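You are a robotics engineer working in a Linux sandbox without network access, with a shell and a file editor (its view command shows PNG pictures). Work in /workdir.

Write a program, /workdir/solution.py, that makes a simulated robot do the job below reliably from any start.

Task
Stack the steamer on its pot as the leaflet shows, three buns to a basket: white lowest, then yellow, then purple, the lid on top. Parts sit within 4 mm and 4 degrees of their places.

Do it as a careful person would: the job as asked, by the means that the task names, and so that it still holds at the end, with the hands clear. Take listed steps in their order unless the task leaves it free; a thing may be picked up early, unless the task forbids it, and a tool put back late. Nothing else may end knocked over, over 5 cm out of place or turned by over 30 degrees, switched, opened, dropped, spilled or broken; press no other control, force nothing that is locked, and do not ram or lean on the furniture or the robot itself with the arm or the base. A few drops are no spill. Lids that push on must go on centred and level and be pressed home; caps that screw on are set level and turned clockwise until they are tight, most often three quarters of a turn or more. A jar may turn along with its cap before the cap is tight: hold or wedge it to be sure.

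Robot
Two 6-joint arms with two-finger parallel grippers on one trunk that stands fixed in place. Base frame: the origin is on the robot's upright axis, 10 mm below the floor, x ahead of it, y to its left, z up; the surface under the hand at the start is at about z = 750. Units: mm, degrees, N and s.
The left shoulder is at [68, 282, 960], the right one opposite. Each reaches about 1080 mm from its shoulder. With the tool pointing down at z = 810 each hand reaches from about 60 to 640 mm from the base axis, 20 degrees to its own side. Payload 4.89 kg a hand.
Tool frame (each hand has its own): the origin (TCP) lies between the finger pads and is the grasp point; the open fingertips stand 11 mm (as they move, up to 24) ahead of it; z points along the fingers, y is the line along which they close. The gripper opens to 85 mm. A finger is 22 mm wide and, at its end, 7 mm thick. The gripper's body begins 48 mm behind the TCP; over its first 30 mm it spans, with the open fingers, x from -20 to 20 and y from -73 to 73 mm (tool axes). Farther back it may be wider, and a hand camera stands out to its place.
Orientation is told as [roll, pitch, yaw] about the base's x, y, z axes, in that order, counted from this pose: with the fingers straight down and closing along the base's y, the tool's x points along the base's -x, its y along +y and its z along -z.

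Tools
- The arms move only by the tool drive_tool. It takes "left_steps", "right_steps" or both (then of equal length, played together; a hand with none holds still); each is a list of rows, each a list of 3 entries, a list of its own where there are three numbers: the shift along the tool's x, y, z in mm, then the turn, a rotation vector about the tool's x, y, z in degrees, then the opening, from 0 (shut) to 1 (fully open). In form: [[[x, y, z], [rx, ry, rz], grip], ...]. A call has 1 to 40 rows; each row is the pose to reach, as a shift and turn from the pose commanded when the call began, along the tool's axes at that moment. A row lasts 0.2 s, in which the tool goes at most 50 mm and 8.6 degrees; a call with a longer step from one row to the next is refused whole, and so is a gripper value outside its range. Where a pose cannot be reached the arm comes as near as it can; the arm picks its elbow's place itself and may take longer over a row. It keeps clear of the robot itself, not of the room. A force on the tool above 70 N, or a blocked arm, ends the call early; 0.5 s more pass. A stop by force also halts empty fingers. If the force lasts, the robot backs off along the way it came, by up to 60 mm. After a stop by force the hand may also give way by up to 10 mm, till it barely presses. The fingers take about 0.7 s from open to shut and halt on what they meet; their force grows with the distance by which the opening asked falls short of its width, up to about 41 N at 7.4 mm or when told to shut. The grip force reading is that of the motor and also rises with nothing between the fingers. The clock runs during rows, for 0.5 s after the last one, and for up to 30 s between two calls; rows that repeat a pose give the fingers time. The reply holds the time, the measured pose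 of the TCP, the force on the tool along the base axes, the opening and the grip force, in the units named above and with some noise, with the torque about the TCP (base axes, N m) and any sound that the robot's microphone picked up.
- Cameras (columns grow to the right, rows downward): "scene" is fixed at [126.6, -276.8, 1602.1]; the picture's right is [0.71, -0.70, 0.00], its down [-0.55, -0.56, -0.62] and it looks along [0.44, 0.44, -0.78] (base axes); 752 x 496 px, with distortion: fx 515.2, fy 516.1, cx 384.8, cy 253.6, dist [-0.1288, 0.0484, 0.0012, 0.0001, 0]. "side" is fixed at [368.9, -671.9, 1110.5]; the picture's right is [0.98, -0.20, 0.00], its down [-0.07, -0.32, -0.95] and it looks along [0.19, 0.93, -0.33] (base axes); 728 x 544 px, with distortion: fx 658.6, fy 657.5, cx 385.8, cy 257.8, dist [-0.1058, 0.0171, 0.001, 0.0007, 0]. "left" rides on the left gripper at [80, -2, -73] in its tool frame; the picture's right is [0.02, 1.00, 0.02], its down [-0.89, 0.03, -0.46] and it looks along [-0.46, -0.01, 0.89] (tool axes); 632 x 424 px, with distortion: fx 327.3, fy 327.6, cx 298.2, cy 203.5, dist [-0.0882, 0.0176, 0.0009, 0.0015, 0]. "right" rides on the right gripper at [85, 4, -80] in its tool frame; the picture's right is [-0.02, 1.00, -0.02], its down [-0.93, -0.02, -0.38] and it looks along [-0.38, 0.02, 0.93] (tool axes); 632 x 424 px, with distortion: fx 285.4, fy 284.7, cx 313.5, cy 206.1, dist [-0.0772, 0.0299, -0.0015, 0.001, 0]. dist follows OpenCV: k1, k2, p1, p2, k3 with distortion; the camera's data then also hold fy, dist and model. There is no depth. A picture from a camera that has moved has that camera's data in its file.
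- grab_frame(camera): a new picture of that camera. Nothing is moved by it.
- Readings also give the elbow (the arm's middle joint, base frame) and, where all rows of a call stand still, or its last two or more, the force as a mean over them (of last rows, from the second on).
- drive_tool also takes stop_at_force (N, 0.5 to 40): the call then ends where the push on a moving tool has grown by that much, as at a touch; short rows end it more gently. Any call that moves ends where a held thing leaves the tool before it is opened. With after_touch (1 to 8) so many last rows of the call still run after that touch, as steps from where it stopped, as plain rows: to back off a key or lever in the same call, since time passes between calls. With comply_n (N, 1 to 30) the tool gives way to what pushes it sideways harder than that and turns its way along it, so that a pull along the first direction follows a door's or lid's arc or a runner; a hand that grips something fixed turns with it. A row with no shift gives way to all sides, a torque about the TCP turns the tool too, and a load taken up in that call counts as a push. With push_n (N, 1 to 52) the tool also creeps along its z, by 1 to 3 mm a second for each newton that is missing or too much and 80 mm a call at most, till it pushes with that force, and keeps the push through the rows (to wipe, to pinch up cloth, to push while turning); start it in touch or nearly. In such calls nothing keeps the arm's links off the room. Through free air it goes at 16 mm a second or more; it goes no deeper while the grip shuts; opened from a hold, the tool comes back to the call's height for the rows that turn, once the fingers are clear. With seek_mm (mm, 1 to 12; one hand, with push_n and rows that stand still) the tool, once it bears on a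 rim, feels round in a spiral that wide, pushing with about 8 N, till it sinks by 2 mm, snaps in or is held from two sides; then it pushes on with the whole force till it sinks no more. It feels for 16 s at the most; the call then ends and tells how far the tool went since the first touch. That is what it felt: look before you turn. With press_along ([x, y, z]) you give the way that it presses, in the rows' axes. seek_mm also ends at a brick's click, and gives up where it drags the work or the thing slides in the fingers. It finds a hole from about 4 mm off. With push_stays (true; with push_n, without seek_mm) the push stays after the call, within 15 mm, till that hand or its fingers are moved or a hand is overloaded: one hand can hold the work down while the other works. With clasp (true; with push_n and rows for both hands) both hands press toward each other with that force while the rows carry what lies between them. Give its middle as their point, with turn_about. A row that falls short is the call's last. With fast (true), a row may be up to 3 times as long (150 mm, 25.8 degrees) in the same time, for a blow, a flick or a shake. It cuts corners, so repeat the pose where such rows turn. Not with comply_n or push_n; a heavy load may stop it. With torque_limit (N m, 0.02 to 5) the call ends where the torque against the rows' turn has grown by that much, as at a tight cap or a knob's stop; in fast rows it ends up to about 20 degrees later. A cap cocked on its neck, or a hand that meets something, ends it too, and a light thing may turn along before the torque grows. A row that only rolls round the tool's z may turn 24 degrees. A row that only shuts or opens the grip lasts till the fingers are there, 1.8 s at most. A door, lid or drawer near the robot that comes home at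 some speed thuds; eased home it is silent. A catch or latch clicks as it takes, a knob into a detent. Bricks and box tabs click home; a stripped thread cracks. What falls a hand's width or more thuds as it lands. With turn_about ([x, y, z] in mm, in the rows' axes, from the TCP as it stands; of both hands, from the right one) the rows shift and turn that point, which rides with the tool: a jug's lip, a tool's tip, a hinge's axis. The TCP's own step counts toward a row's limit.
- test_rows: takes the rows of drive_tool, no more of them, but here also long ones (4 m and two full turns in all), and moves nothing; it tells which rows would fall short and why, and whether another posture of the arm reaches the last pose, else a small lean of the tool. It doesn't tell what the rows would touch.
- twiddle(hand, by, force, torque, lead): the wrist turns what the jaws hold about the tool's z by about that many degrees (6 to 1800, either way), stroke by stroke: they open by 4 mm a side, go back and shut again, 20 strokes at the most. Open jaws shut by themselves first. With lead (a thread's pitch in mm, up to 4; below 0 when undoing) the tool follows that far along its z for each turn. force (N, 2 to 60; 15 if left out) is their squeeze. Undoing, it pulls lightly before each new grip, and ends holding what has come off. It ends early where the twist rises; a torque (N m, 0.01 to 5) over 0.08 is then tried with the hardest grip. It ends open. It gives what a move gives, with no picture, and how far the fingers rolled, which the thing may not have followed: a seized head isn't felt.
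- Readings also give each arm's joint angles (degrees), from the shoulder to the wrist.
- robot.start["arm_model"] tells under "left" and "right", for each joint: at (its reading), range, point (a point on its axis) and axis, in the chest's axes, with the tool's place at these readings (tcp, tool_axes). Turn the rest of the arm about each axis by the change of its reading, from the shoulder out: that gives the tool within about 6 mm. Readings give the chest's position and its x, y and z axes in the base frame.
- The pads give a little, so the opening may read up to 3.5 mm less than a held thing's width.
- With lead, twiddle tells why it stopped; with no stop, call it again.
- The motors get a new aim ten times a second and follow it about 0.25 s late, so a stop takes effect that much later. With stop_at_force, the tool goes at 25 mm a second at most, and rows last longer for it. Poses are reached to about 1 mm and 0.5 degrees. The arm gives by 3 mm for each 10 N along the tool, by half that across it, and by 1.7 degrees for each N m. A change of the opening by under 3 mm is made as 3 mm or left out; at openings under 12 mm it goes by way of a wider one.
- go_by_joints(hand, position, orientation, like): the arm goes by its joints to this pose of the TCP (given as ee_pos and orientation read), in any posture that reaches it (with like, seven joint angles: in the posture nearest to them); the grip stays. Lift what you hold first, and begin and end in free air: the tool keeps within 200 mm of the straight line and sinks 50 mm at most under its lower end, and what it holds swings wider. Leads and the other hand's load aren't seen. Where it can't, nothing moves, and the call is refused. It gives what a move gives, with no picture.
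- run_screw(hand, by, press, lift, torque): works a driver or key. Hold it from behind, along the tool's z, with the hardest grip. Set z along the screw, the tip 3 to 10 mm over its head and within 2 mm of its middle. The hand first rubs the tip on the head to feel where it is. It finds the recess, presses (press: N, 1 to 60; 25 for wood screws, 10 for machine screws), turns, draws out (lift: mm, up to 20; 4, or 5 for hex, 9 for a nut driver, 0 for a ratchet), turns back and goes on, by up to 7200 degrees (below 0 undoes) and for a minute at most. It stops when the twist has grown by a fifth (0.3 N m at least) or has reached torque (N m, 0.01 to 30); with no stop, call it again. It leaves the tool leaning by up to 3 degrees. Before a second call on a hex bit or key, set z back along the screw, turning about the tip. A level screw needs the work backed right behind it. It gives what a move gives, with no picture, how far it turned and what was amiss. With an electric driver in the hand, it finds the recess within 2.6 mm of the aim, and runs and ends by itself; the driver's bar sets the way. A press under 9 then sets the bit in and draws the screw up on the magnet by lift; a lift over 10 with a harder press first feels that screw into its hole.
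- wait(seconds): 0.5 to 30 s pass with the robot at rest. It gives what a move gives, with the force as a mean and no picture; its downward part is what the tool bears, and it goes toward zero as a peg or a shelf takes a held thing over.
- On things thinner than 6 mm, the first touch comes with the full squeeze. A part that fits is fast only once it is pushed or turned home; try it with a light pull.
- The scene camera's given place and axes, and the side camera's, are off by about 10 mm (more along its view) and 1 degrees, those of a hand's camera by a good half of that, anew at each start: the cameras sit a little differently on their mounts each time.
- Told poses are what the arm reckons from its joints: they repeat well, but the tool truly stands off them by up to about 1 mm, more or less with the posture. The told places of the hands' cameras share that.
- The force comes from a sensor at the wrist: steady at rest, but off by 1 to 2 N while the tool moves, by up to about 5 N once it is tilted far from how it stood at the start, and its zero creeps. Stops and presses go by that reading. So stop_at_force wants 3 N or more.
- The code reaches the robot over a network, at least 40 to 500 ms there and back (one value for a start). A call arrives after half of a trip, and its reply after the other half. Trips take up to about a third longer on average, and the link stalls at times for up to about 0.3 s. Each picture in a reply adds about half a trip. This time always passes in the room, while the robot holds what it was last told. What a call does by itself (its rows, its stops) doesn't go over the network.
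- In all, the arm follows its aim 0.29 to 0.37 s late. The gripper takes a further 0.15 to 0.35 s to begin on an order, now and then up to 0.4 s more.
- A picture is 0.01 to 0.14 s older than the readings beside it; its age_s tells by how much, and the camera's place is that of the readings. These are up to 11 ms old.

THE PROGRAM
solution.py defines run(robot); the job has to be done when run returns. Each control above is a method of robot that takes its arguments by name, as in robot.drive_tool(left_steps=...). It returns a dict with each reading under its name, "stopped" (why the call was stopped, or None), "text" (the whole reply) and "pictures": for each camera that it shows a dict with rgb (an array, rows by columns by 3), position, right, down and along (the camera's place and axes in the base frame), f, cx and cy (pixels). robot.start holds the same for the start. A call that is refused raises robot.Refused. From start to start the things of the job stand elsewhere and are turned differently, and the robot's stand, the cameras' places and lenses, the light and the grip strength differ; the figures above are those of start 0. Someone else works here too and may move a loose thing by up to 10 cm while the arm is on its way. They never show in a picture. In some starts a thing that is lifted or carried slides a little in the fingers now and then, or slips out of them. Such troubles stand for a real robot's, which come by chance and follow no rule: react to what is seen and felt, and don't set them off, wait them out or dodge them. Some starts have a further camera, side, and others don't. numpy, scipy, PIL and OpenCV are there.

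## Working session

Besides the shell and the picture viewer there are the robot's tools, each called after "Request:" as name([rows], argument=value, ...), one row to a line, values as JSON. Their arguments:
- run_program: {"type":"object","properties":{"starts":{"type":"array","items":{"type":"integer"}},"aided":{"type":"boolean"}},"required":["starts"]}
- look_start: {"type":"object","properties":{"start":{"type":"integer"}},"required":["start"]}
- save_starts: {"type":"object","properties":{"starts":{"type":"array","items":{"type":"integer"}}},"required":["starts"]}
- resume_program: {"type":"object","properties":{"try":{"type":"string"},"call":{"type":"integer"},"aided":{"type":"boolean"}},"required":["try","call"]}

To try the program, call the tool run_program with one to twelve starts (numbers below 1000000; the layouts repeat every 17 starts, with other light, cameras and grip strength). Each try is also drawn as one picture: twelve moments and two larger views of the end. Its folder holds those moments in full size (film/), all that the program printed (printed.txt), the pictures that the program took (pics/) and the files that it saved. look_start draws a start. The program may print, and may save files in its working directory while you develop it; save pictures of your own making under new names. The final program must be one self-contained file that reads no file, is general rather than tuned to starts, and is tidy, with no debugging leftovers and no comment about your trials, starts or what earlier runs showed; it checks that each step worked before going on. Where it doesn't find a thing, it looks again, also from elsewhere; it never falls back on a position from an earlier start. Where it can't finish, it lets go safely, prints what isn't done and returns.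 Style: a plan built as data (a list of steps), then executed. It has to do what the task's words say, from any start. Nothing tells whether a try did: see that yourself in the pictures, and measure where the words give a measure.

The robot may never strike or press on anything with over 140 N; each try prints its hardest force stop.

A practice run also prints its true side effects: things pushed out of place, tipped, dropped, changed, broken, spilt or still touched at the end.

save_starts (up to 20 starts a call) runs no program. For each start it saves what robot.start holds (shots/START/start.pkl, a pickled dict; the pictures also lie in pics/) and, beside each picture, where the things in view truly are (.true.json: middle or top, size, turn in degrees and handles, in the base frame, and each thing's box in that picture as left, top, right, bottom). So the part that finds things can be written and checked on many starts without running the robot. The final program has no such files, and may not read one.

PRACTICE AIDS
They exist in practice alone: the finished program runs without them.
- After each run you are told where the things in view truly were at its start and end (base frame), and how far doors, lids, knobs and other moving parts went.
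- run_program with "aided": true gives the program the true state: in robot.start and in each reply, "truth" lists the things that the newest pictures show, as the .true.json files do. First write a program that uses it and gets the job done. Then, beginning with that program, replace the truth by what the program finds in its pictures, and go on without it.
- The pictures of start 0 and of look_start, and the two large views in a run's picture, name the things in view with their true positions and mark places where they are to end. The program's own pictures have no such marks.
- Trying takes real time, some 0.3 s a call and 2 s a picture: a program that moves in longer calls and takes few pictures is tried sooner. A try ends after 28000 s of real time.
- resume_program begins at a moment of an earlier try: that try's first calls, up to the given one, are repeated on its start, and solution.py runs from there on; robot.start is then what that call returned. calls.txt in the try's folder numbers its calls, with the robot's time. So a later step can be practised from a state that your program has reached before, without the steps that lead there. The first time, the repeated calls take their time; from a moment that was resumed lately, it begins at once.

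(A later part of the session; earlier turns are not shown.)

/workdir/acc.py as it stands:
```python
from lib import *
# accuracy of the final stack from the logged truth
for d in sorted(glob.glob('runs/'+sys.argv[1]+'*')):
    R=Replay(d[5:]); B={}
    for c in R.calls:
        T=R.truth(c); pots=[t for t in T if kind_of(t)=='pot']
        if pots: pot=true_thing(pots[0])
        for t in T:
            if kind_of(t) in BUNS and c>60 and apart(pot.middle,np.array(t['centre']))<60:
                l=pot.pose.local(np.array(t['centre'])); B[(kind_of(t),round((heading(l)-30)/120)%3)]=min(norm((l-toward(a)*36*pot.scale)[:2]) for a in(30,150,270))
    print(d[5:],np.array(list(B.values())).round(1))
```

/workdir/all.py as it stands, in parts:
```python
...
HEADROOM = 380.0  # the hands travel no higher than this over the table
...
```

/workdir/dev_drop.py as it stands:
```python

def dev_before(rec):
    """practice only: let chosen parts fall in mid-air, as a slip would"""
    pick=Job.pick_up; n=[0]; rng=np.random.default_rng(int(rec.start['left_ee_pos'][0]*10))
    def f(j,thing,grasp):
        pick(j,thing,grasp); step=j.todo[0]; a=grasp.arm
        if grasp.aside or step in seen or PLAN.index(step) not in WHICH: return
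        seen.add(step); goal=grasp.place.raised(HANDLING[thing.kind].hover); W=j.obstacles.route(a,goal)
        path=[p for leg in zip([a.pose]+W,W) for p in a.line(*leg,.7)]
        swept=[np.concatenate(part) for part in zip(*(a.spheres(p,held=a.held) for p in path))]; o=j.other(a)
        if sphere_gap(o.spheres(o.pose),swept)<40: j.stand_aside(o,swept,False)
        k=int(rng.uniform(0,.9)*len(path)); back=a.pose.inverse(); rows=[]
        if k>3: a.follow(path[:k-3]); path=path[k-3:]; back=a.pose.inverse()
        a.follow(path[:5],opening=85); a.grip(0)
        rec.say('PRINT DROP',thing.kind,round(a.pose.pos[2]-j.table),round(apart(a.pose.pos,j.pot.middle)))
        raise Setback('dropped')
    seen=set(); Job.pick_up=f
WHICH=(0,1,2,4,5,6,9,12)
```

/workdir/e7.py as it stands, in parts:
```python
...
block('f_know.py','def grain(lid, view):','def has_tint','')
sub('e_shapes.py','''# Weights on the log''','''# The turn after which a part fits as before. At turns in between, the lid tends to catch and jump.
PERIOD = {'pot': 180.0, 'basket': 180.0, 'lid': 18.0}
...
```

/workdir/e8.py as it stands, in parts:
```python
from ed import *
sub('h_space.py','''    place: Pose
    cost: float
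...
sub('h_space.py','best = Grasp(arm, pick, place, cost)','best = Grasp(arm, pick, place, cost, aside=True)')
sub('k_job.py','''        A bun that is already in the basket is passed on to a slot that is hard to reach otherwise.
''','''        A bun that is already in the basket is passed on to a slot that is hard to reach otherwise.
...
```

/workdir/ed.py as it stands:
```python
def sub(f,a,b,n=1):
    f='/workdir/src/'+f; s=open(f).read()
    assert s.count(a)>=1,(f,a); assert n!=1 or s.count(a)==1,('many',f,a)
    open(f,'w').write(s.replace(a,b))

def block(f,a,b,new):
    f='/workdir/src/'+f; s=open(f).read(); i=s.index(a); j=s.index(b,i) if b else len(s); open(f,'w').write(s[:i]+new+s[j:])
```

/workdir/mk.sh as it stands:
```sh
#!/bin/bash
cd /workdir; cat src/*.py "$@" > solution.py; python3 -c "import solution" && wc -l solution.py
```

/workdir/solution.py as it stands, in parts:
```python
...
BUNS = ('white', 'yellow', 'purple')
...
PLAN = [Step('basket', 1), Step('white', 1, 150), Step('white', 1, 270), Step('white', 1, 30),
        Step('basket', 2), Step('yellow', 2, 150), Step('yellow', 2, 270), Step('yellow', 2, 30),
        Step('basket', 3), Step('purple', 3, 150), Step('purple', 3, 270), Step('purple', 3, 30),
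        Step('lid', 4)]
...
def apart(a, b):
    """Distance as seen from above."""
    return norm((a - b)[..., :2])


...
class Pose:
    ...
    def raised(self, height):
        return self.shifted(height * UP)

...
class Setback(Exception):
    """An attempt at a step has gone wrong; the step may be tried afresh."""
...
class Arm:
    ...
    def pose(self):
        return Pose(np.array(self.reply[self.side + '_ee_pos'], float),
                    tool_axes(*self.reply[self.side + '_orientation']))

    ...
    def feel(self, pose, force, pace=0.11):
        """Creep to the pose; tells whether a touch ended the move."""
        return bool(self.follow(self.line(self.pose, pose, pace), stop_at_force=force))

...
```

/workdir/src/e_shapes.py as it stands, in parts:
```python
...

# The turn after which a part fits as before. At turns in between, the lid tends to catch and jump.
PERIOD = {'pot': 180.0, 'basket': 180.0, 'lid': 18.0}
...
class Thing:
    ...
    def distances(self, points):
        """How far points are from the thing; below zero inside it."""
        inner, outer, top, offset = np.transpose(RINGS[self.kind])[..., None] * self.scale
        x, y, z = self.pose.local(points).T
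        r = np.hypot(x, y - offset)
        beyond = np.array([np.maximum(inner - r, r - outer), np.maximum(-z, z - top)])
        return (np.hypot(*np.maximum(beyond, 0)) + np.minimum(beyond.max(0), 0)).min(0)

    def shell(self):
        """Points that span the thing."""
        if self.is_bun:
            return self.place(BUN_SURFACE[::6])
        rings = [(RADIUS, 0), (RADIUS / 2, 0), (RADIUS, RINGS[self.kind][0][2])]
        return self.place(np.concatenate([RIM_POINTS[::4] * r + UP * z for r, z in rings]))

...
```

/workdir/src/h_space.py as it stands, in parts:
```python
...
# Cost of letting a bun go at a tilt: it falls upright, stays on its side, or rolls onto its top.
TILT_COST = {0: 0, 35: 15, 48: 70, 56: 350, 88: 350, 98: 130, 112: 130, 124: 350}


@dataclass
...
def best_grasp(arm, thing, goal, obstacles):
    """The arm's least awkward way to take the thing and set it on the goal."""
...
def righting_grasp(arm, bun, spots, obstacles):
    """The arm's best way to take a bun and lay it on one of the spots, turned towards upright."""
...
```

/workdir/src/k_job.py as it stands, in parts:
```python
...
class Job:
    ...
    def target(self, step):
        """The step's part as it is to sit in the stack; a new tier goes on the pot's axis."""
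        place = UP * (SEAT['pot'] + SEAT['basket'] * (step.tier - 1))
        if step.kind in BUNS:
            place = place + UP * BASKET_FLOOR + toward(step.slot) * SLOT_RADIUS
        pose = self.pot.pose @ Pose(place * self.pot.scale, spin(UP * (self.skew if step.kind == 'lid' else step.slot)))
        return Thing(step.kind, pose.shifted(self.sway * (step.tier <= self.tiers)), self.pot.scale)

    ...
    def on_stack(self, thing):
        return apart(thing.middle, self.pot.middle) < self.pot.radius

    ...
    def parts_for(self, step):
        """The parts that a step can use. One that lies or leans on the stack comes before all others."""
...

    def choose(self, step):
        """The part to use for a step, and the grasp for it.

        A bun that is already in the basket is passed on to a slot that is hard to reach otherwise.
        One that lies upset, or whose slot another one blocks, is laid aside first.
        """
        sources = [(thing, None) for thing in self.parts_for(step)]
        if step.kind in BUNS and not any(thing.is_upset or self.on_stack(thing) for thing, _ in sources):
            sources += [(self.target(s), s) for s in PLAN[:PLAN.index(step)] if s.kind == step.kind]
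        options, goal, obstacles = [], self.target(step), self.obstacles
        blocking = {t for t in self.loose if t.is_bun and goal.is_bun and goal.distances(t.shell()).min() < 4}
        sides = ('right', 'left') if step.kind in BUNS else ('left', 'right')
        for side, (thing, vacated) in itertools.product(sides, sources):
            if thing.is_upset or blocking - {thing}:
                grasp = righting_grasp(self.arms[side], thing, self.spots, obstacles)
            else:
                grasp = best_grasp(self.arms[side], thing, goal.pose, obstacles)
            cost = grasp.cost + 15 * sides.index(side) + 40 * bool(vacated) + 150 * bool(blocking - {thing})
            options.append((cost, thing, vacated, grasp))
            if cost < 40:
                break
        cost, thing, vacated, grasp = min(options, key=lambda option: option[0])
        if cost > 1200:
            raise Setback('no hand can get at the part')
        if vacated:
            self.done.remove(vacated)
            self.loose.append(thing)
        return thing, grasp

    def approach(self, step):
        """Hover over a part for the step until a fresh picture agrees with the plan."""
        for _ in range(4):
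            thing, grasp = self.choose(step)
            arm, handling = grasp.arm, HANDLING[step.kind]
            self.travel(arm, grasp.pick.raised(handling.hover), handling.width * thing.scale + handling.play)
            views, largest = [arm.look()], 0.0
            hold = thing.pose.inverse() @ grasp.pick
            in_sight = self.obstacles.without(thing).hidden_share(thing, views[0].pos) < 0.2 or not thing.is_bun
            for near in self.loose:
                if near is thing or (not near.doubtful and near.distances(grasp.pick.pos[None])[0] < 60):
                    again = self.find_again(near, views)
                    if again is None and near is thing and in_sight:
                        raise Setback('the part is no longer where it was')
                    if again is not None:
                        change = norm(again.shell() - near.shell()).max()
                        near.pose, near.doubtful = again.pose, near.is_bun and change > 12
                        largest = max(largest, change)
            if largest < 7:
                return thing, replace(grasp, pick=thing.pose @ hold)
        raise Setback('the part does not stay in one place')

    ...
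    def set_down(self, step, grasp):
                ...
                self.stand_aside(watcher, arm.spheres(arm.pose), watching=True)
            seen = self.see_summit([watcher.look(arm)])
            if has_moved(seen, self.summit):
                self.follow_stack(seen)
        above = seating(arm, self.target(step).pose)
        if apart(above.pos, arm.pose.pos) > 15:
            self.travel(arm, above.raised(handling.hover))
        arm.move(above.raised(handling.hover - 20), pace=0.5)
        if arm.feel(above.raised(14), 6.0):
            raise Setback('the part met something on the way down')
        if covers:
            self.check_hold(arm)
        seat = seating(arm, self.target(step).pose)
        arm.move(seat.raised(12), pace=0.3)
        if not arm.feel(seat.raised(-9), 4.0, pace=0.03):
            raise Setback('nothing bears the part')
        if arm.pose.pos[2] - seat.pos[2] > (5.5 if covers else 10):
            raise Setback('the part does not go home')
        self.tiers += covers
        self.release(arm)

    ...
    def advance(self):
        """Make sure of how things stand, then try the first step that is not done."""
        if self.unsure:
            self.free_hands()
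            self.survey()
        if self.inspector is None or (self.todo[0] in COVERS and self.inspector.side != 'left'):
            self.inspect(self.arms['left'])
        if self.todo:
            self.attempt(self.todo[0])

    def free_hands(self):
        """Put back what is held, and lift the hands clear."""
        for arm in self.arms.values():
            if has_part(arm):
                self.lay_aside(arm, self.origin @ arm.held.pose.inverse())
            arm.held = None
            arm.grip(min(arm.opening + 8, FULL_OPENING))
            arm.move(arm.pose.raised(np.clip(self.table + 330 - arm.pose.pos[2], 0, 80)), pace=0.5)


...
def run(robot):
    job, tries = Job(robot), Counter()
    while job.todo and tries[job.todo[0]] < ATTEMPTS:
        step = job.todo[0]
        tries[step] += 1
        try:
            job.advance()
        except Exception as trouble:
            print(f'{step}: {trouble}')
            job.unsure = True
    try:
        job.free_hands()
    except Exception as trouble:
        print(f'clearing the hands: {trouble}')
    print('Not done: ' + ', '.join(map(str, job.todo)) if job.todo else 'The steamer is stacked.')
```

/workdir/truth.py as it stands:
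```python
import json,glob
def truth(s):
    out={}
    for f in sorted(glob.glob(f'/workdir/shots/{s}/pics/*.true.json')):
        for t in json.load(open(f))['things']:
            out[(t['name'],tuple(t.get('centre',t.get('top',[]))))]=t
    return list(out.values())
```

```bash
cd /workdir && cat ed.py lib.py; grep -E 'PRINT|choose|examined|survey|MISSED' runs/024_start304/trace.txt | cut -c1-170 | sed -n 1,40p
```

```text
def sub(f,a,b,n=1):
    f='/workdir/src/'+f; s=open(f).read()
    assert s.count(a)>=1,(f,a); assert n!=1 or s.count(a)==1,('many',f,a)
    open(f,'w').write(s.replace(a,b))

def block(f,a,b,new):
    f='/workdir/src/'+f; s=open(f).read(); i=s.index(a); j=s.index(b,i) if b else len(s); open(f,'w').write(s[:i]+new+s[j:])
import glob,pickle,time,sys
exec(compile(''.join(open(f).read() for f in sorted(glob.glob('/workdir/src/*.py'))),'/workdir/all.py','exec'))
open('/workdir/all.py','w').write(''.join(open(f).read() for f in sorted(glob.glob('/workdir/src/*.py'))))
np.set_printoptions(suppress=True,precision=2,linewidth=170)
def mkview(s,err=None):
    v=View(s['pic'])
    if err is not None: v=v.corrected(err)
    for h in ('left','right'):
        r=s['read']; p=np.array(r[h+'_ee_pos']); R=tool_axes(*r[h+'_orientation'])
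        if h==s['cam']:
          for b in finger_boxes(r[h+'_opening']):
            v.hide(p+np.array(list(itertools.product(*b)))@R.T, 4 if err is not None else 18)
    return v
def grid_img(ims,nc,name='v/m.png'):
    ims=list(ims)
    while len(ims)%nc: ims.append(ims[0]*0)
    cv2.imwrite(name,np.clip(np.vstack([np.hstack(ims[i:i+nc]) for i in range(0,len(ims),nc)]),0,255).astype(np.uint8)[...,::-1])
def crop(v,P,half,size=400,gain=1.3,draw=None):
    """virtual camera looking at P, upright, half-width in mm"""
    a=unit(P-v.pos); r=unit(np.cross(a,UP)) if abs(a[2])<.97 else unit(np.cross(a,[1,0,0.])); d=np.cross(a,r)
    g=(np.arange(size)-size/2)*2*half/size
    uv=v.project(P+g[None,:,None]*r+g[:,None,None]*d).astype(np.float32)
    im=np.clip(cv2.remap(v.rgb,uv,None,cv2.INTER_CUBIC)*gain,0,255).astype(np.uint8)
    for Q,col in (draw or []):
        Q=np.reshape(Q,(-1,3))-v.pos; Q=Q*(norm(P-v.pos)/(Q@a))[:,None]
        for q in Q: cv2.circle(im,(int(round(q@r*size/2/half+size/2)),int(round(q@d*size/2/half+size/2))),1,col,-1)
    return im
def ring(r,z,n=36): 
    a=np.arange(n)*2*np.pi/n; return np.c_[r*np.cos(a),r*np.sin(a),np.full(n,z)]
import os
from truth import truth
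class Replay:
    """feeds a logged run's pictures to Arm.look()"""
    def __init__(s,d):
        s.dir=sorted(glob.glob('/workdir/runs/'+d))[-1]; s.start,s.log=pickle.load(open(s.dir+'/log.pkl','rb')); s.n=int(s.dir.split('start')[-1])
        s.arms={h:Arm(s,h) for h in('left','right')}
        s.calls=[i+1 for i,(n,kw,r) in enumerate(s.log) if n=='grab_frame' and kw['camera'] in s.arms]
        f=s.dir+'/cal.pkl'
        if os.path.exists(f):
            s.cal=pickle.load(open(f,'rb'))
            for h in s.arms: s.arms[h].camera_error=s.cal[h][0]
        f=s.dir+'/states.pkl'
        if os.path.exists(f):
            s.states=pickle.load(open(f,'rb'))
            for h in s.arms: s.arms[h].camera_error=s.states[max(s.states)]['cal'][h] if s.states else None
    def state(s,call): return s.states[max(k for k in s.states if k<=call)]
    def things(s,call): return [Thing(k,Pose(p,a),sc) for k,p,a,sc in s.state(call)['things']]
    def side(s,call): return s.log[call-1][1]['camera']
    def grab_frame(s,camera):
        p=s.log[s.i][2]['pictures'][camera]
        return {'pictures':{camera:p if p['rgb'].ndim==3 else {**p,'rgb':cv2.imdecode(p['rgb'],1)}}}
    def view(s,call,other=False):
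        s.i=call-1; a=s.arms[s.side(call)]
        for b in s.arms.values(): b.reply=next((r for n,kw,r in s.log[:call][::-1] if 'left_ee_pos' in r),s.start)
        return a.look([b for b in s.arms.values() if b is not a][0] if other else None)
    def truth(s,call): return s.log[call-1][2].get('truth',[])
def kind_of(t):
    n=t['name']
    return n.split()[1] if 'frozen' in n else n.split()[-1] if n.split()[-1] in('pot','basket','lid') else None
def true_thing(t):
    k=kind_of(t); s=t['size'][1]/223 if k=='pot' else t['size'][0]/(42.4 if k in BUNS else 160)
    return Thing(k,Pose(np.array(t['centre'])-UP*HEIGHT[k]*s/2,spin([0,0,t['yaw']])),s)
54 98s survey 741.10 1036 [762.4  76.4 741.5] bbblpppwwwyyy 443
58 113s choose [984. 191. 793.] left 3 [  0.   0. -89.] [ -0.  -0. -59.]
79 155s choose [700. -63. 762.] right 29 [ -0. -10.  75.] [ -0. -10.  31.]
99 196s choose [ 631. -124.  762.] right 16 [ 0. 20. 15.] [ -0.  20. -29.]
117 233s choose [ 751. -215.  762.] right 19 [ 0. 20.  0.] [ 0. 20. 91.]
124 246s PRINT white bun in basket 1: the right hand was stopped: stopped in row 6 (right hand): the held thing left the tool; the commanded pose is now the measured one
153 287s survey 741.10 1036 [763.2  76.3 740.4] Wbblpppyyy 396
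166 324s examined white [ 779. -243.  761.] 0.88 | err [-0.4 -0.3 -1.2] tilt 115.2/115
166 324s choose [ 779. -243.  761.] right 228 [  0. -15. -60.] [  0. -30.  75.]
186 381s examined white [748. -19. 761.] 0.79 | err [-0.5  0.  -0.7] tilt 98.0/97
186 381s choose [748. -19. 761.] right 263 [  0. -15.  75.] [  0.  60. 150.]
190 392s PRINT white bun in basket 1: the fingers met something on the way down
219 433s survey 741.10 1036 [763.2  76.3 740.5] bblpppwyyy 417
223 451s choose [747. -20. 761.] left 227 [  0. -15.  75.] [   0.   60. -135.]
228 464s PRINT white bun in basket 1: the fingers met something on the way down
258 509s survey 741.10 1036 [763.2  76.3 740.6] bblpppwyyy 422
262 525s choose [748. -19. 761.] right 365 [  0. -15.  75.] [  0.  60. 150.]
267 539s PRINT white bun in basket 1: the fingers met something on the way down
296 580s survey 741.10 1036 [763.2  76.3 740.3] bblpppwyyy 388
300 596s choose [747. -19. 761.] left 281 [  0. -15.  75.] [   0.   60. -135.]
305 609s PRINT white bun in basket 1: the fingers met something on the way down
335 654s survey 741.10 1036 [763.2  76.3 740.5] bblpppwyyy 469
339 669s choose [748. -18. 761.] left 449 [   0.   15. -105.] [  0.  15. -45.]
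360 725s examined white [700. -64. 770.] 0.88 | err [-0.3 -0.8 -0.7] tilt 96.3/97
360 725s choose [700. -64. 770.] right 51 [  0.  30. -60.] [  0. -30.  75.]
380 784s examined white [698. -72. 762.] 0.84 | err [-0.4 -0.5  0.1] tilt 0.0/0
380 784s choose [698. -72. 762.] right 30 [  0.  10. -35.] [ 0. 10. 91.]
405 842s choose [902. 419. 792.] left 5 [ -0.   0. -14.] [-0.  0. 46.]
426 885s choose [773. -68. 762.] right 28 [  0. -10.  45.] [ -0. -10.  31.]
446 926s choose [567. -59. 762.] right 29 [ 0. 10. 30.] [ -0.  10. -29.]
464 964s choose [ 703. -254.  762.] right 29 [-0. 10. -0.] [ 0. 10. 91.]
487 1013s choose [1060.  355.  792.] left 27 [  0. -33. -20.] [ -0. -33.  31.]
508 1058s choose [616. -43. 762.] right 27 [ -0. -10.  30.] [ -0. -10.  31.]
528 1099s choose [ 645. -240.  762.] left 26 [  0.  20. 120.] [ -0.  20. -29.]
531 1110s choose [795.  95. 947.] left 30 [   0.   20. -149.] [ -0.  20. -29.]
551 1158s choose [ 721. -120.  761.] right 28 [  0. -10.  45.] [ -0. -10.  31.]
579 1219s examined purple [ 697. -166.  762.] 0.98 | err [-0.7 -0.6 -0.3] tilt 0.0/0
579 1219s choose [ 697. -166.  762.] left 24 [  -0.   20. -149.] [ 0. 20. 91.]
600 1278s choose [821. 262. 789.] left 0 [-0. -0.  0.] [ -0.   0. -14.]
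618 1311s PRINT grain False (0, 0.53, 0.53)
```

```bash
cd /workdir && cat > e9.py <<'EOF'
from ed import *
block('k_job.py','    def choose(self, step):','    def approach(self, step):','''    def plan_grasp(self, arm, thing, goal, blocked):
        """Straight to the goal; a bun goes by way of a free spot if it lies upset, cramped or has its slot blocked."""
        obstacles = self.obstacles
        if thing.is_upset or blocked:
            return righting_grasp(arm, thing, self.spots, obstacles)
        grasp = best_grasp(arm, thing, goal.pose, obstacles)
        if thing.is_bun and grasp.cost > DETOUR_COST and apart(self.spots, thing.middle).min() > 15:
            detour = righting_grasp(arm, thing, self.spots, obstacles)
            if detour.cost + DETOUR_COST < grasp.cost:
                return replace(detour, cost=detour.cost + DETOUR_COST)
        return grasp

    def choose(self, step):
        """The part to use for a step, and the grasp for it.

        A bun that is already in the basket is passed on to a slot that is hard to reach otherwise.
        """
        sources = [(thing, None) for thing in self.parts_for(step)]
        if step.kind in BUNS and not any(thing.is_upset or self.on_stack(thing) for thing, _ in sources):
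            sources += [(self.target(s), s) for s in PLAN[:PLAN.index(step)] if s.kind == step.kind]
        options, goal = [], self.target(step)
        blocking = {t for t in self.loose if t.is_bun and goal.is_bun and goal.distances(t.shell()).min() < 4}
        sides = ('right', 'left') if step.kind in BUNS else ('left', 'right')
        for side, (thing, vacated) in itertools.product(sides, sources):
            blocked = bool(blocking - {thing})
            grasp = self.plan_grasp(self.arms[side], thing, goal, blocked)
            cost = grasp.cost + 15 * sides.index(side) + (1200 if grasp.aside else 40) * bool(vacated) + 150 * blocked
            options.append((cost, thing, vacated, grasp))
            if cost < 40:
                break
        cost, thing, vacated, grasp = min(options, key=lambda option: option[0])
        if cost > 1200:
            raise Setback('no hand can get at the part')
        if vacated:
            self.done.remove(vacated)
            self.loose.append(thing)
        return thing, grasp

''')
sub('h_space.py','''TILT_COST = {0: 0, 35: 15, 48: 70, 56: 350, 88: 350, 98: 130, 112: 130, 124: 350}
''','''TILT_COST = {0: 0, 35: 15, 48: 70, 56: 350, 88: 350, 98: 130, 112: 130, 124: 350}
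DETOUR_COST = 150.0
''')
sub('k_job.py','''        if arm.feel(above.raised(14), 6.0):
            raise Setback('the part met''','''        if arm.feel(above.raised(14), 6.0):
            arm.failures.append(grasp.place)
            raise Setback('the part met''')
sub('k_job.py','''        if arm.pose.pos[2] - seat.pos[2] > (5.5 if covers else 10):
''','''        if arm.pose.pos[2] - seat.pos[2] > (5.5 if covers else 10):
            arm.failures.append(grasp.place)
''')
sub('e_shapes.py','# The turn after which a part fits as before. At turns in between, the lid tends to catch and jump.','# The turn after which a part sits in its seat as before.')
EOF
python3 e9.py && ./mk.sh && python3 lint.py solution.py; tail -12 runs/028_start205/trace.txt | cut -c1-200; cat runs/028_start205/printed.txt | tail -20; ls runs/028_start205
```

```text
1623 solution.py
undefined set()
unused {'__str__', '__matmul__', '__init__'}
long []
1210 2724s feel False [-0.1 -0.4  0.7] [-0.4  0.6  0.4]
1211 2726s grip 0.00 40.70 24.80 [ 0.2 -0.2 -0.3]
1215 2740s hold [ 0.1 -0.7  0.2] [-0. -0.  0.] 0.88 | err [0.3 0.  0.1] tilt 0.6/3
1215 2740s  again basket [ 0.3  1.  -0.8] 0.81 | err [0.6 0.8 0.2] tilt 0.1/0 yaw -2.1
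1217 2745s feel True [ 0.3 -0.8  4.4] [-1.1 -1.6  0. ]
1217 2745s PRINT purple bun in basket 3: the part met something on the way down
1218 2747s grip 85.00 85.10 0.10 [-0.3  0.1 -0.2]
1222 2763s feel False [-0.2 -0.   0.7] [-0.2  0.  -0.1]
1223 2766s feel True [-0.4 -0.1 24.9] [0.4 0.1 0.3]
1224 2768s grip 48.70 49.20 0.00 [-0.4 -0.3  0.2]
1226 2773s grip 57.20 57.70 0.00 [-0.1  0.1  0.2]
1227 2775s PRINT Not done: purple bun in basket 3, lid on tier 4
calls.txt
film
film.png
log.pkl
pics
printed.txt
solution.py
states.pkl
trace.txt
```

```bash
cd /workdir && cat > e10.py <<'EOF'
from ed import *
sub('k_job.py','''    def free_hands(self):
        """Put back what is held, and lift the hands clear."""''','''    def free_hands(self, lift):
        """Put back what is held, and lift the hands clear, by this much at most."""''')
sub('k_job.py','arm.pose.pos[2], 0, 80)), pace=0.5)','arm.pose.pos[2], 0, lift)), pace=0.5)')
sub('k_job.py','            self.free_hands()\n','            self.free_hands(80)\n')
sub('k_job.py','        job.free_hands()\n','        job.free_hands(HEADROOM)\n')
EOF
python3 e10.py && ./mk.sh dev_trace.py dev_drop.py; cat src/d_view.py src/f_fit.py
```

```text
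1699 solution.py

# ---------------------------------------------------------------- pictures

class View:
    """One picture, with the camera's lens and place."""

    def __init__(self, picture):
        self.rgb = blur(np.asarray(picture['rgb'], np.float32), 0.7) + 12.0
        self.pos = np.array(picture['position'], float)
        u, _, v = np.linalg.svd(np.array([picture[k] for k in ('right', 'down', 'along')], float).T)
        self.axes = u @ v
        self.focal = np.array([picture['f'], picture.get('fy', picture['f'])])
        self.centre = np.array([picture['cx'], picture['cy']])
        self.dist = np.array(picture.get('dist', np.zeros(5)), float)
        self.log = np.log(self.rgb)
        self.free = np.zeros(self.rgb.shape[:2], np.float32)
        self.free[3:-3, 3:-3] = 1.0

    def corrected(self, error):
        """The same picture, with the camera shifted and turned along its own axes."""
        view = copy.copy(self)
        view.pos = self.pos + self.axes @ error[:3]
        view.axes = self.axes @ spin(error[3:6])
        return view

    def project(self, points):
        local = (points - self.pos) @ self.axes
        depth = np.maximum(local[..., 2], 0.4 * norm(local))
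        x, y = local[..., 0] / depth, local[..., 1] / depth
        k1, k2, p1, p2, k3 = self.dist
        r = np.minimum(x * x + y * y, 2.4)  # the lens model holds only within the picture
        gain = 1 + r * (k1 + r * (k2 + r * k3))
        bent = np.stack([x * gain + 2 * p1 * x * y + p2 * (r + 2 * x * x),
                         y * gain + p1 * (r + 2 * y * y) + 2 * p2 * x * y], -1)
        return bent * self.focal + self.centre

    def hide(self, corners, margin=4):
        """Leave out what a convex body with these corners covers."""
        hull = cv2.convexHull(np.round(self.project(corners)).astype(np.int32))
        cv2.fillConvexPoly(self.free, hull, 0.0)
        cv2.polylines(self.free, [hull], True, 0.0, 2 * margin)

    def hide_ball(self, middle, radius):
        if angle_between(middle - self.pos, self.axes[:, 2]) < 65:
            self.hide(middle + radius * circle(12) @ swing(UP, middle - self.pos).T)

    def shows(self, pixels):
        return sample(self.free, pixels) > 0.99


def sample(image, pixels):
    """Interpolate an image at an array of (column, row) places."""
    shape = pixels.shape[:-1]
    grid = pixels.reshape(-1, shape[-1], 2).astype(np.float32)
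    values = cv2.remap(image, grid, None, cv2.INTER_LINEAR, borderMode=cv2.BORDER_REPLICATE)
    return values.reshape(shape + image.shape[2:])


def blur(image, sigma):
    return cv2.GaussianBlur(image, (0, 0), sigma)


def level_grid(centre, half, pitch):
    """Points of a level square; columns run along x and rows along y."""
    steps = np.arange(-round(half / pitch), round(half / pitch) + 1) * pitch
    return centre + np.stack(np.broadcast_arrays(steps[None, :], steps[:, None], 0.0), -1)


def peak_offset(before, at, after):
    """Where the parabola through three neighbouring values has its top."""
    return np.clip(0.5 * (before - after) / np.minimum(before - 2 * at + after, -1e-9), -1, 1)


def table_matches(views, centre, pitch, reach):
    """Pairs of camera rays that meet the same patch of table texture."""
    grid = level_grid(centre, 260, pitch)
    half, maps = int(18 / pitch), []
    for view in views:
        pixels = view.project(grid)
        grey = sample(view.log, pixels).mean(-1)
        detail = blur(grey, 1) - blur(grey, 5)
        whole = cv2.erode(view.shows(pixels).astype(np.uint8), np.ones((2 * half + 1,) * 2))
        maps.append((detail / np.sqrt(blur(detail * detail, 6) + 1e-6), whole))
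    wide = half + reach
    spots = list(itertools.product(range(wide, len(grid) - wide, half), repeat=2))
    matches = []
    for i, j in itertools.combinations(range(len(views)), 2):
        pairs = []
        for r, c in spots:
            if not (maps[i][1][r, c] and maps[j][1][r, c]):
                continue
            score = cv2.matchTemplate(maps[j][0][r - wide:r + wide + 1, c - wide:c + wide + 1],
                                      maps[i][0][r - half:r + half + 1, c - half:c + half + 1],
                                      cv2.TM_CCOEFF_NORMED)
            _, best, _, (u, v) = cv2.minMaxLoc(score)
            if best > 0.7 and 0 < u < 2 * reach and 0 < v < 2 * reach:
                shift = [u - reach + peak_offset(*score[v, u - 1:u + 2]),
                         v - reach + peak_offset(*score[v - 1:v + 2, u]), 0.0]
                pairs.append([grid[r, c], grid[r, c] + pitch * np.array(shift)])
        if pairs:
            ends = np.array(pairs).transpose(1, 0, 2)
            matches.append([(k, (end - views[k].pos) @ views[k].axes) for k, end in zip((i, j), ends)])
    return matches


def calibrate(views, centre):
    """A hand camera's mounting error and the table's height, such that all views agree.

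    Also returns how many patches of the table agree with the result.
    """
    guess = np.r_[np.zeros(6), centre[2]]
    spread = np.array([6, 6, 6, 0.6, 0.6, 0.6, 30])

    def misfit(x, matches):
        fixed = [view.corrected(x) for view in views]
        gaps = [0.3 * (x - guess) / spread]
        for pair in matches:
            hits = []
            for k, rays in pair:
                rays = rays @ fixed[k].axes.T
                hits.append(fixed[k].pos + rays * (x[6] - fixed[k].pos[2]) / rays[:, 2:])
            height = sum(fixed[k].pos[2] - x[6] for k, _ in pair)
            gaps.append((hits[0] - hits[1])[:, :2].ravel() * 600 / height)
        return np.concatenate(gaps)

    x = guess
    for pitch, reach, noise in ((2.0, 16, 1.5), (2.0, 5, 0.8), (1.25, 4, 0.4)):
        matches = table_matches([view.corrected(x) for view in views], np.r_[centre[:2], x[6]], pitch, reach)
        for loss in ('soft_l1', 'cauchy'):
            fit = least_squares(misfit, x, loss=loss, f_scale=noise, args=(matches,))
            x = fit.x
    return x[:6], x[6], int((norm(fit.fun[7:].reshape(-1, 2)) < 0.8).sum())


# ---------------------------------------------------------------- finding things in pictures

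def outline(thing, view):
    """Yields the thing's visible edges: points in its own frame, outward normals in the picture, tone."""
    if thing.is_bun:
        normals = circle(40)[:, :2]
        outermost = (view.project(thing.place(BUN_SURFACE)) @ normals.T).argmax(0)
        yield BUN_SURFACE[outermost], normals, BUN_TONE[thing.kind]
        return
    eye = thing.pose.local(view.pos) / thing.scale
    for edge in EDGES[thing.kind]:
        radial = RIM_POINTS[::3] if edge.radius < 30 else RIM_POINTS
        points = radial * edge.radius + UP * edge.height
        slope = ((eye - points) * radial).sum(1) / max(eye[2] - edge.height, 1e-3)
        seen = (edge.slopes[0] < slope) & (slope < edge.slopes[1]) & (norm(eye) < edge.reach)
        along = view.project(thing.place(points + np.cross(UP, radial))) - view.project(thing.place(points))
        yield points[seen], unit(along[seen, ::-1] * [-1, 1]), edge.tone


def contrast(gradient, tone):
    """Strength of an edge from the colour gradient across it, outward."""
    if tone is not None:
        return -gradient @ tone
    mean = gradient.mean(-1, keepdims=True)
    return np.sqrt(mean[..., 0] ** 2 + 2 * ((gradient - mean) ** 2).sum(-1))


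def edge_table(thing, views, width):
    """For each outline point: the edge strength at whole-pixel steps along its normal, and how
    far along it the point moves for each of the six changes that Thing.adjusted takes."""
    steps = np.arange(-width - 1, width + 2)[None, :, None]
    variants = [thing.adjusted(0.5 * change) for change in np.eye(6)]
    strengths, levers = [np.zeros((0, 2 * width + 1))], [np.zeros((0, 6))]
    for view in views:
        for points, normals, tone in outline(thing, view):
            if not len(points):
                continue
            pixels = view.project(thing.place(points))
            seen = view.shows(pixels)
            line = pixels[:, None] + steps * normals[:, None]
            sideways = normals[:, None, ::-1] * [-1, 1]
            colours = sum(sample(view.rgb, line + k * sideways) for k in (-1.5, 0, 1.5))
            gradient = (colours[:, 2:] - colours[:, :-2]) / cv2.blur(colours, (13, 1))[:, 1:-1]
            strength = contrast(gradient, tone) * view.shows(line[:, 1:-1])
            moves = [((view.project(v.place(points)) - pixels) * normals).sum(1) * 2 for v in variants]
            strengths.append(np.maximum(strength[seen], 0))
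            levers.append(np.array(moves).T[seen])
    return np.concatenate(strengths).astype(np.float32), np.concatenate(levers)


def best_change(strengths, levers, spread):
    """The change within about the spread that lays most outline points on edges."""
    width, rows = strengths.shape[1] // 2, np.arange(len(levers))
    gain = strengths / (strengths + 0.15)
    draws = np.random.default_rng(0).standard_normal((1500, 6)) * (spread > 0)
    mean, shape = np.zeros(6), np.eye(6)
    for count in (1500, 600, 400, 400):
        tries = mean + draws[:count] @ shape.T
        shifts = np.clip(np.rint((tries * spread) @ levers.T), -width, width).astype(int)
        score = gain[rows, shifts + width].mean(1) - 0.003 * (tries ** 2).sum(1)
        elite = tries[np.argsort(-score)[:20]]
        mean, shape = elite[:5].mean(0), np.linalg.cholesky(np.cov(elite.T) + 1e-4 * np.eye(6))
    return elite[0] * spread


def fit(thing, views, shift=6.0, rise=4.0, tip=None, growth=0.0):
    """Refine a thing's pose from its edges. The figures tell how uncertain it is beforehand."""
    if tip is None:
        tip = 3.0 * (thing.kind in ('basket', 'lid'))
    spread = np.array([shift, shift, rise, tip, tip, growth])
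    strengths, levers = edge_table(thing, views, 60)
    if len(levers) < 12:
        return replace(thing, support=0.0)
    total = best_change(strengths, levers, spread)
    stiffness = 1 / np.maximum(spread, 1e-4) ** 2
    for noise in (1.5, 0.8, 0.6):
        strengths, levers = edge_table(thing.adjusted(total), views, 5)
        if len(levers) < 12:
            return replace(thing, support=0.0)
        coarse = np.maximum(1.0, norm(levers[:, :3]) / 1.5)
        crest = (strengths[:, 1:-1] >= strengths[:, :-2]) & (strengths[:, 1:-1] >= strengths[:, 2:])
        merit = crest * strengths[:, 1:-1] / (1 + (np.arange(-4, 5) / (2 * noise * coarse[:, None])) ** 2)
        rows, at = np.arange(len(levers)), merit.argmax(1) + 1
        height = strengths[rows, at] * (merit.max(1) > 0)
        offsets = at - 5 + peak_offset(strengths[rows, at - 1], strengths[rows, at], strengths[rows, at + 1])
        change = np.zeros(6)
        for _ in range(5):
            misfit = (offsets - levers @ change) / coarse
            weight = height ** 2 / (height ** 2 + 0.08 ** 2) / (1 + (misfit / noise) ** 2) / coarse ** 2
            change = np.linalg.solve((levers.T * weight) @ levers + np.diag(stiffness),
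                                     (levers.T * weight) @ offsets - stiffness * total)
        total = total + change
    found = (height > 0.06) & (abs(misfit) < 1.2)
    return replace(thing.adjusted(total), support=found.sum() / (len(found) + 2.0))


def candidates(kind, views, centre, half, scale, count):
    """The places round a centre where the main edges of such a thing, standing there, show best."""
    pitch, total, weight = 3.0, 0.0, 0.0
    for edge in EDGES[kind][:2]:
        grid = level_grid(centre + UP * edge.height * scale, half, pitch)
        offsets = level_grid(np.zeros(3), edge.radius * scale + 12, pitch)
        ring = np.exp(-0.5 * ((norm(offsets) - edge.radius * scale) / 3.0) ** 2)
        ring, outward = ring / ring.sum(), unit(offsets)
        cos, sin = outward[..., 0], outward[..., 1]
        flow, valid = np.zeros((2,) + grid.shape[:2]), 0.0
        for view in views:
            pixels = view.project(grid)
            seen = view.shows(pixels) * unit(view.pos - grid)[..., 2] ** 3
            dy, dx = np.gradient(blur(sample(view.log, pixels), 0.8), axis=(0, 1))
            if edge.tone is None:
                strength = (dx * dx + dy * dy).sum(-1) + 0.01
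                flow += np.array([(dx * dx - dy * dy).sum(-1), 2 * (dx * dy).sum(-1)]) * seen / strength
            else:
                dx, dy = -dx @ edge.tone, -dy @ edge.tone
                flow += np.array([dx, dy]) * seen / (np.hypot(dx, dy) + 0.05)
            valid = valid + seen
        kernels = (cos * cos - sin * sin, 2 * cos * sin) if edge.tone is None else (cos, sin)
        for layer, kernel in zip(flow, kernels):
            total = total + cv2.filter2D(layer, -1, ring * kernel, borderType=cv2.BORDER_CONSTANT)
        weight = weight + cv2.filter2D(valid, -1, ring, borderType=cv2.BORDER_CONSTANT) + 0.1
    score = total / weight
    rows, columns = np.nonzero((score == maximum_filter(score, 11)) & (score > 0.12))
    best = np.argsort(-score[rows, columns])[:count]
    return [Thing(kind, Pose(np.r_[grid[r, c, :2], centre[2]]), scale) for r, c in zip(rows[best], columns[best])]


def peak_turn(scores, least):
    """The angle of the peak among scores for each degree of a period; None if it is too low."""
    at = scores.argmax()
    return at + 2 * peak_offset(*scores.take([at - 2, at, at + 2], mode='wrap')) if scores[at] > least else None


def slats(basket, views):
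    """The direction of a basket's slats in its own frame; None if they do not show."""
    floor = level_grid(UP * BASKET_FLOOR, 66, 1.0)
    total, weight = 0.0, 0.0
    for view in views:
        eye = basket.pose.local(view.pos) / basket.scale
        mouth = floor + (eye - floor) * (HEIGHT['basket'] - BASKET_FLOOR) / (eye[2] - BASKET_FLOOR)
        pixels = view.project(basket.place(floor))
        seen = view.shows(pixels) & (norm(floor[..., :2]) < 62) & (norm(mouth[..., :2]) < 63)
        grey = sample(view.log, pixels) @ BRIGHT
        total = total + np.clip(grey - blur(grey, 3.0), -0.15, 0.15) * seen / norm(eye) ** 3
        weight = weight + seen / norm(eye) ** 3
    seen = weight > 0
    pattern, explained = total[seen] / weight[seen], np.zeros(180)
    for angle in range(180):
        stripe = (floor[seen] @ toward(angle + 90) + 70).astype(int)
        explained[angle] = np.sum(np.bincount(stripe, pattern) ** 2 / (np.bincount(stripe) + 10))
    return peak_turn(explained / (pattern @ pattern + 0.2), 0.22)


def handles(pot, views):
    """The direction square to a pot's dark handles in its own frame; None if they do not show."""
    ahead, across = circle(360)[:, None], np.roll(circle(360), -90, 0)[:, None]
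    legs = [(r, side * 22.0, 0.0, side) for r in (90, 94, 98) for side in (1, -1)]
    r, t, dr, dt = np.array(legs + [(104.0, t, 1.0, 0.0) for t in (-12, 0, 12)]).T[..., None]
    total, weight = 0.0, 4.0
    for view in views:
        pixels = view.project(pot.place(np.array([ahead * (r + k * dr) + across * (t + k * dt) + UP * HANDLE_HEIGHT
                                                  for k in (-7, 0, 7)])))
        shade, seen = sample(view.log, pixels) @ BRIGHT, view.shows(pixels).all(0)
        total = total + (np.clip((shade[0] + shade[2]) / 2 - shade[1], -0.8, 0.8) * seen).sum(1)
        weight = weight + seen.sum(1)
    darkness = (total[:180] + total[180:]) / (weight[:180] + weight[180:])
    return peak_turn(np.roll(darkness, -90), 0.22)


def grain(lid, views):
    """How far a lid's grain is turned in its own frame; None if it does not show."""
    angles, radii = np.transpose(LIGHT_FLECKS + DARK_FLECKS)
    signs = np.repeat([1, -1], [len(LIGHT_FLECKS), len(DARK_FLECKS)])
    heights = np.interp(radii, list(LID_DOME), list(LID_DOME.values()))
    points = circle(360)[(np.arange(360)[:, None] + angles) % 360] * radii[:, None] + UP * heights[:, None]
    total = 0.0
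    for view in views:
        pixels = view.project(lid.place(np.array([np.roll(points, k, 0) for k in (-7, 0, 7)])))
        shade = sample(blur(view.log @ BRIGHT, 1.0), pixels)
        total = total + np.clip(shade[1] - (shade[0] + shade[2]) / 2, -0.05, 0.05) * view.shows(pixels).all(0)
    return peak_turn(total @ signs / np.sqrt((total ** 2).sum(1).mean() + 1e-3), 4.5)
```

Request:
run_program(starts=[205], aided=true)

```text
start 205: the program ran to its end; ended at 1882 s after 836 calls; force stops 0; side effects: none; picture: runs/029_start205/film.png
truly, at the start (base frame, mm): steamer pot middle [668.0, 146.0, 775.0], turned -96.0 degrees; bamboo steamer basket middle [823.0, 314.0, 774.0], turned 15.0 degrees; frozen white bun middle [566.0, -158.0, 761.0], turned -10.0 degrees; frozen white bun middle [663.0, -49.0, 761.0], turned -51.0 degrees; frozen white bun middle [799.0, -90.0, 761.0], turned 135.0 degrees; bamboo steamer basket middle [682.0, 525.0, 774.0], turned -13.0 degrees; frozen yellow bun middle [648.0, -198.0, 761.0], turned 129.0 degrees; frozen yellow bun middle [683.0, 2.0, 761.0], turned 30.0 degrees; frozen yellow bun middle [798.0, 5.0, 761.0], turned 145.0 degrees; bamboo steamer basket middle [865.0, 503.0, 774.0], turned 125.0 degrees; frozen purple bun middle [550.0, -41.0, 761.0], turned 108.0 degrees; frozen purple bun middle [606.0, 44.0, 761.0], turned -144.0 degrees; frozen purple bun middle [780.0, -173.0, 761.0], turned 156.0 degrees; bamboo steamer lid middle [641.0, 353.0, 772.0], turned -156.0 degrees; green basket board middle [759.0, 416.0, 741.0], turned -102.0 degrees; green bun board middle [672.0, -90.0, 741.0], turned -95.0 degrees
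truly, at the end (base frame, mm): steamer pot middle [669.0, 149.0, 775.0], turned -97.0 degrees; bamboo steamer basket middle [671.0, 149.0, 834.0], turned 83.0 degrees; frozen white bun middle [685.0, 117.0, 834.0], turned 8.0 degrees; frozen white bun middle [635.0, 154.0, 834.0], turned -41.0 degrees; frozen white bun middle [691.0, 178.0, 834.0], turned -97.0 degrees; bamboo steamer basket middle [670.0, 149.0, 885.0], turned -96.0 degrees; frozen yellow bun middle [691.0, 177.0, 885.0], turned -73.0 degrees; frozen yellow bun middle [684.0, 118.0, 885.0], turned -60.0 degrees; frozen yellow bun middle [635.0, 154.0, 885.0], turned -22.0 degrees; bamboo steamer basket middle [670.0, 149.0, 935.0], turned 83.0 degrees; frozen purple bun middle [691.0, 177.0, 935.0], turned -55.0 degrees; frozen purple bun middle [634.0, 153.0, 935.0], turned -35.0 degrees; frozen purple bun middle [685.0, 117.0, 935.0], turned -159.0 degrees; bamboo steamer lid middle [669.0, 147.0, 983.0], turned -168.0 degrees; bun steamer leaflet middle [967.0, 13.0, 870.0], turned -99.0 degrees; green bun board middle [669.0, -85.0, 741.0], turned -95.0 degrees
```

```bash
cd /workdir; grep -E 'PRINT|choose|examined|MISSED' runs/029_start205/trace.txt | cut -c1-150 | tail -32; python3 acc.py 029; cp -r src src_bak5; ./mk.sh; python3 lint.py solution.py
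```

```text
365 840s PRINT DROP basket 161 272
365 840s PRINT basket on tier 2: dropped
398 901s choose [685. 513. 787.] left 9 [ 0.  0. 31.] [ -0.  -0. -51.]
419 946s choose [684.   5. 758.] right 37 [  0.  30. -90.] [   0.   30. -126.]
431 977s PRINT DROP yellow 234 23
431 977s PRINT yellow bun in basket 2: dropped
464 1038s choose [ 649. -198.  757.] right 31 [ 0. 20. 75.] [   0.   20. -126.]
493 1113s examined yellow [755. -57. 757.] 0.99 | err [ 0.6  0.4 -0.3] tilt 0.0/0
493 1113s choose [755. -57. 757.] right 20 [-0. 20. -0.] [-0. 20. -6.]
501 1133s PRINT DROP yellow 197 183
501 1133s PRINT yellow bun in basket 2: dropped
543 1214s examined yellow [832.  -2. 753.] 0.97 | err [ 0.5 -0.3 -0.6] tilt 16.5/14
543 1214s choose [832.  -2. 753.] right 49 [ 9. -6.  1.] [  0. -20. 174.]
572 1291s examined yellow [733. -95. 757.] 0.99 | err [ 0.8  0.  -0.2] tilt 0.0/0
572 1291s choose [733. -95. 757.] right 22 [-0. 20. 15.] [  0.  20. 114.]
595 1345s choose [865. 503. 787.] left 8 [-0. -0.  5.] [ -0.  -0. -36.]
616 1390s choose [ 781. -173.  757.] right 30 [  0.  20. -15.] [   0.   20. -126.]
626 1418s PRINT DROP purple 186 163
626 1418s PRINT purple bun in basket 3: dropped
668 1495s examined purple [534. -39. 754.] 0.99 | err [ 0.4 -0.1 -0.5] tilt 17.3/20
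668 1495s choose [534. -39. 754.] right 30 [-13.   8.  27.] [   0.   20. -126.]
697 1570s examined purple [605.  74. 749.] 0.85 | err [ 0.1 -0.1 -0.3] tilt 0.0/0
697 1570s choose [605.  74. 749.] right 71 [  0. -20.  46.] [  0. -20. 159.]
723 1635s examined purple [607. -26. 763.] 0.99 | err [ 0.5 -0.3 -0.8] tilt 148.0/151
723 1635s choose [607. -26. 763.] left 114 [  0.  60. -90.] [  0. -45. -30.]
745 1703s examined purple [641. -37. 757.] 0.99 | err [ 1.1  0.6 -0.6] tilt 0.0/0
745 1703s choose [641. -37. 757.] right 22 [-0. 20. 25.] [  0.  20. 114.]
769 1760s choose [642. 352. 784.] left 19 [ 1. 15. -9.] [-0. 15. -6.]
778 1779s PRINT DROP lid 324 185
778 1779s PRINT lid on tier 4: dropped
811 1832s choose [626. 326. 783.] left 24 [ 2. -5.  6.] [-0. -0. -6.]
836 1882s PRINT The steamer is stacked.
029_start205 [1.5 1.  2.4 1.  1.  1.8 1.  0.5 2.4]
1623 solution.py
undefined set()
unused {'__str__', '__matmul__', '__init__'}
long []
```

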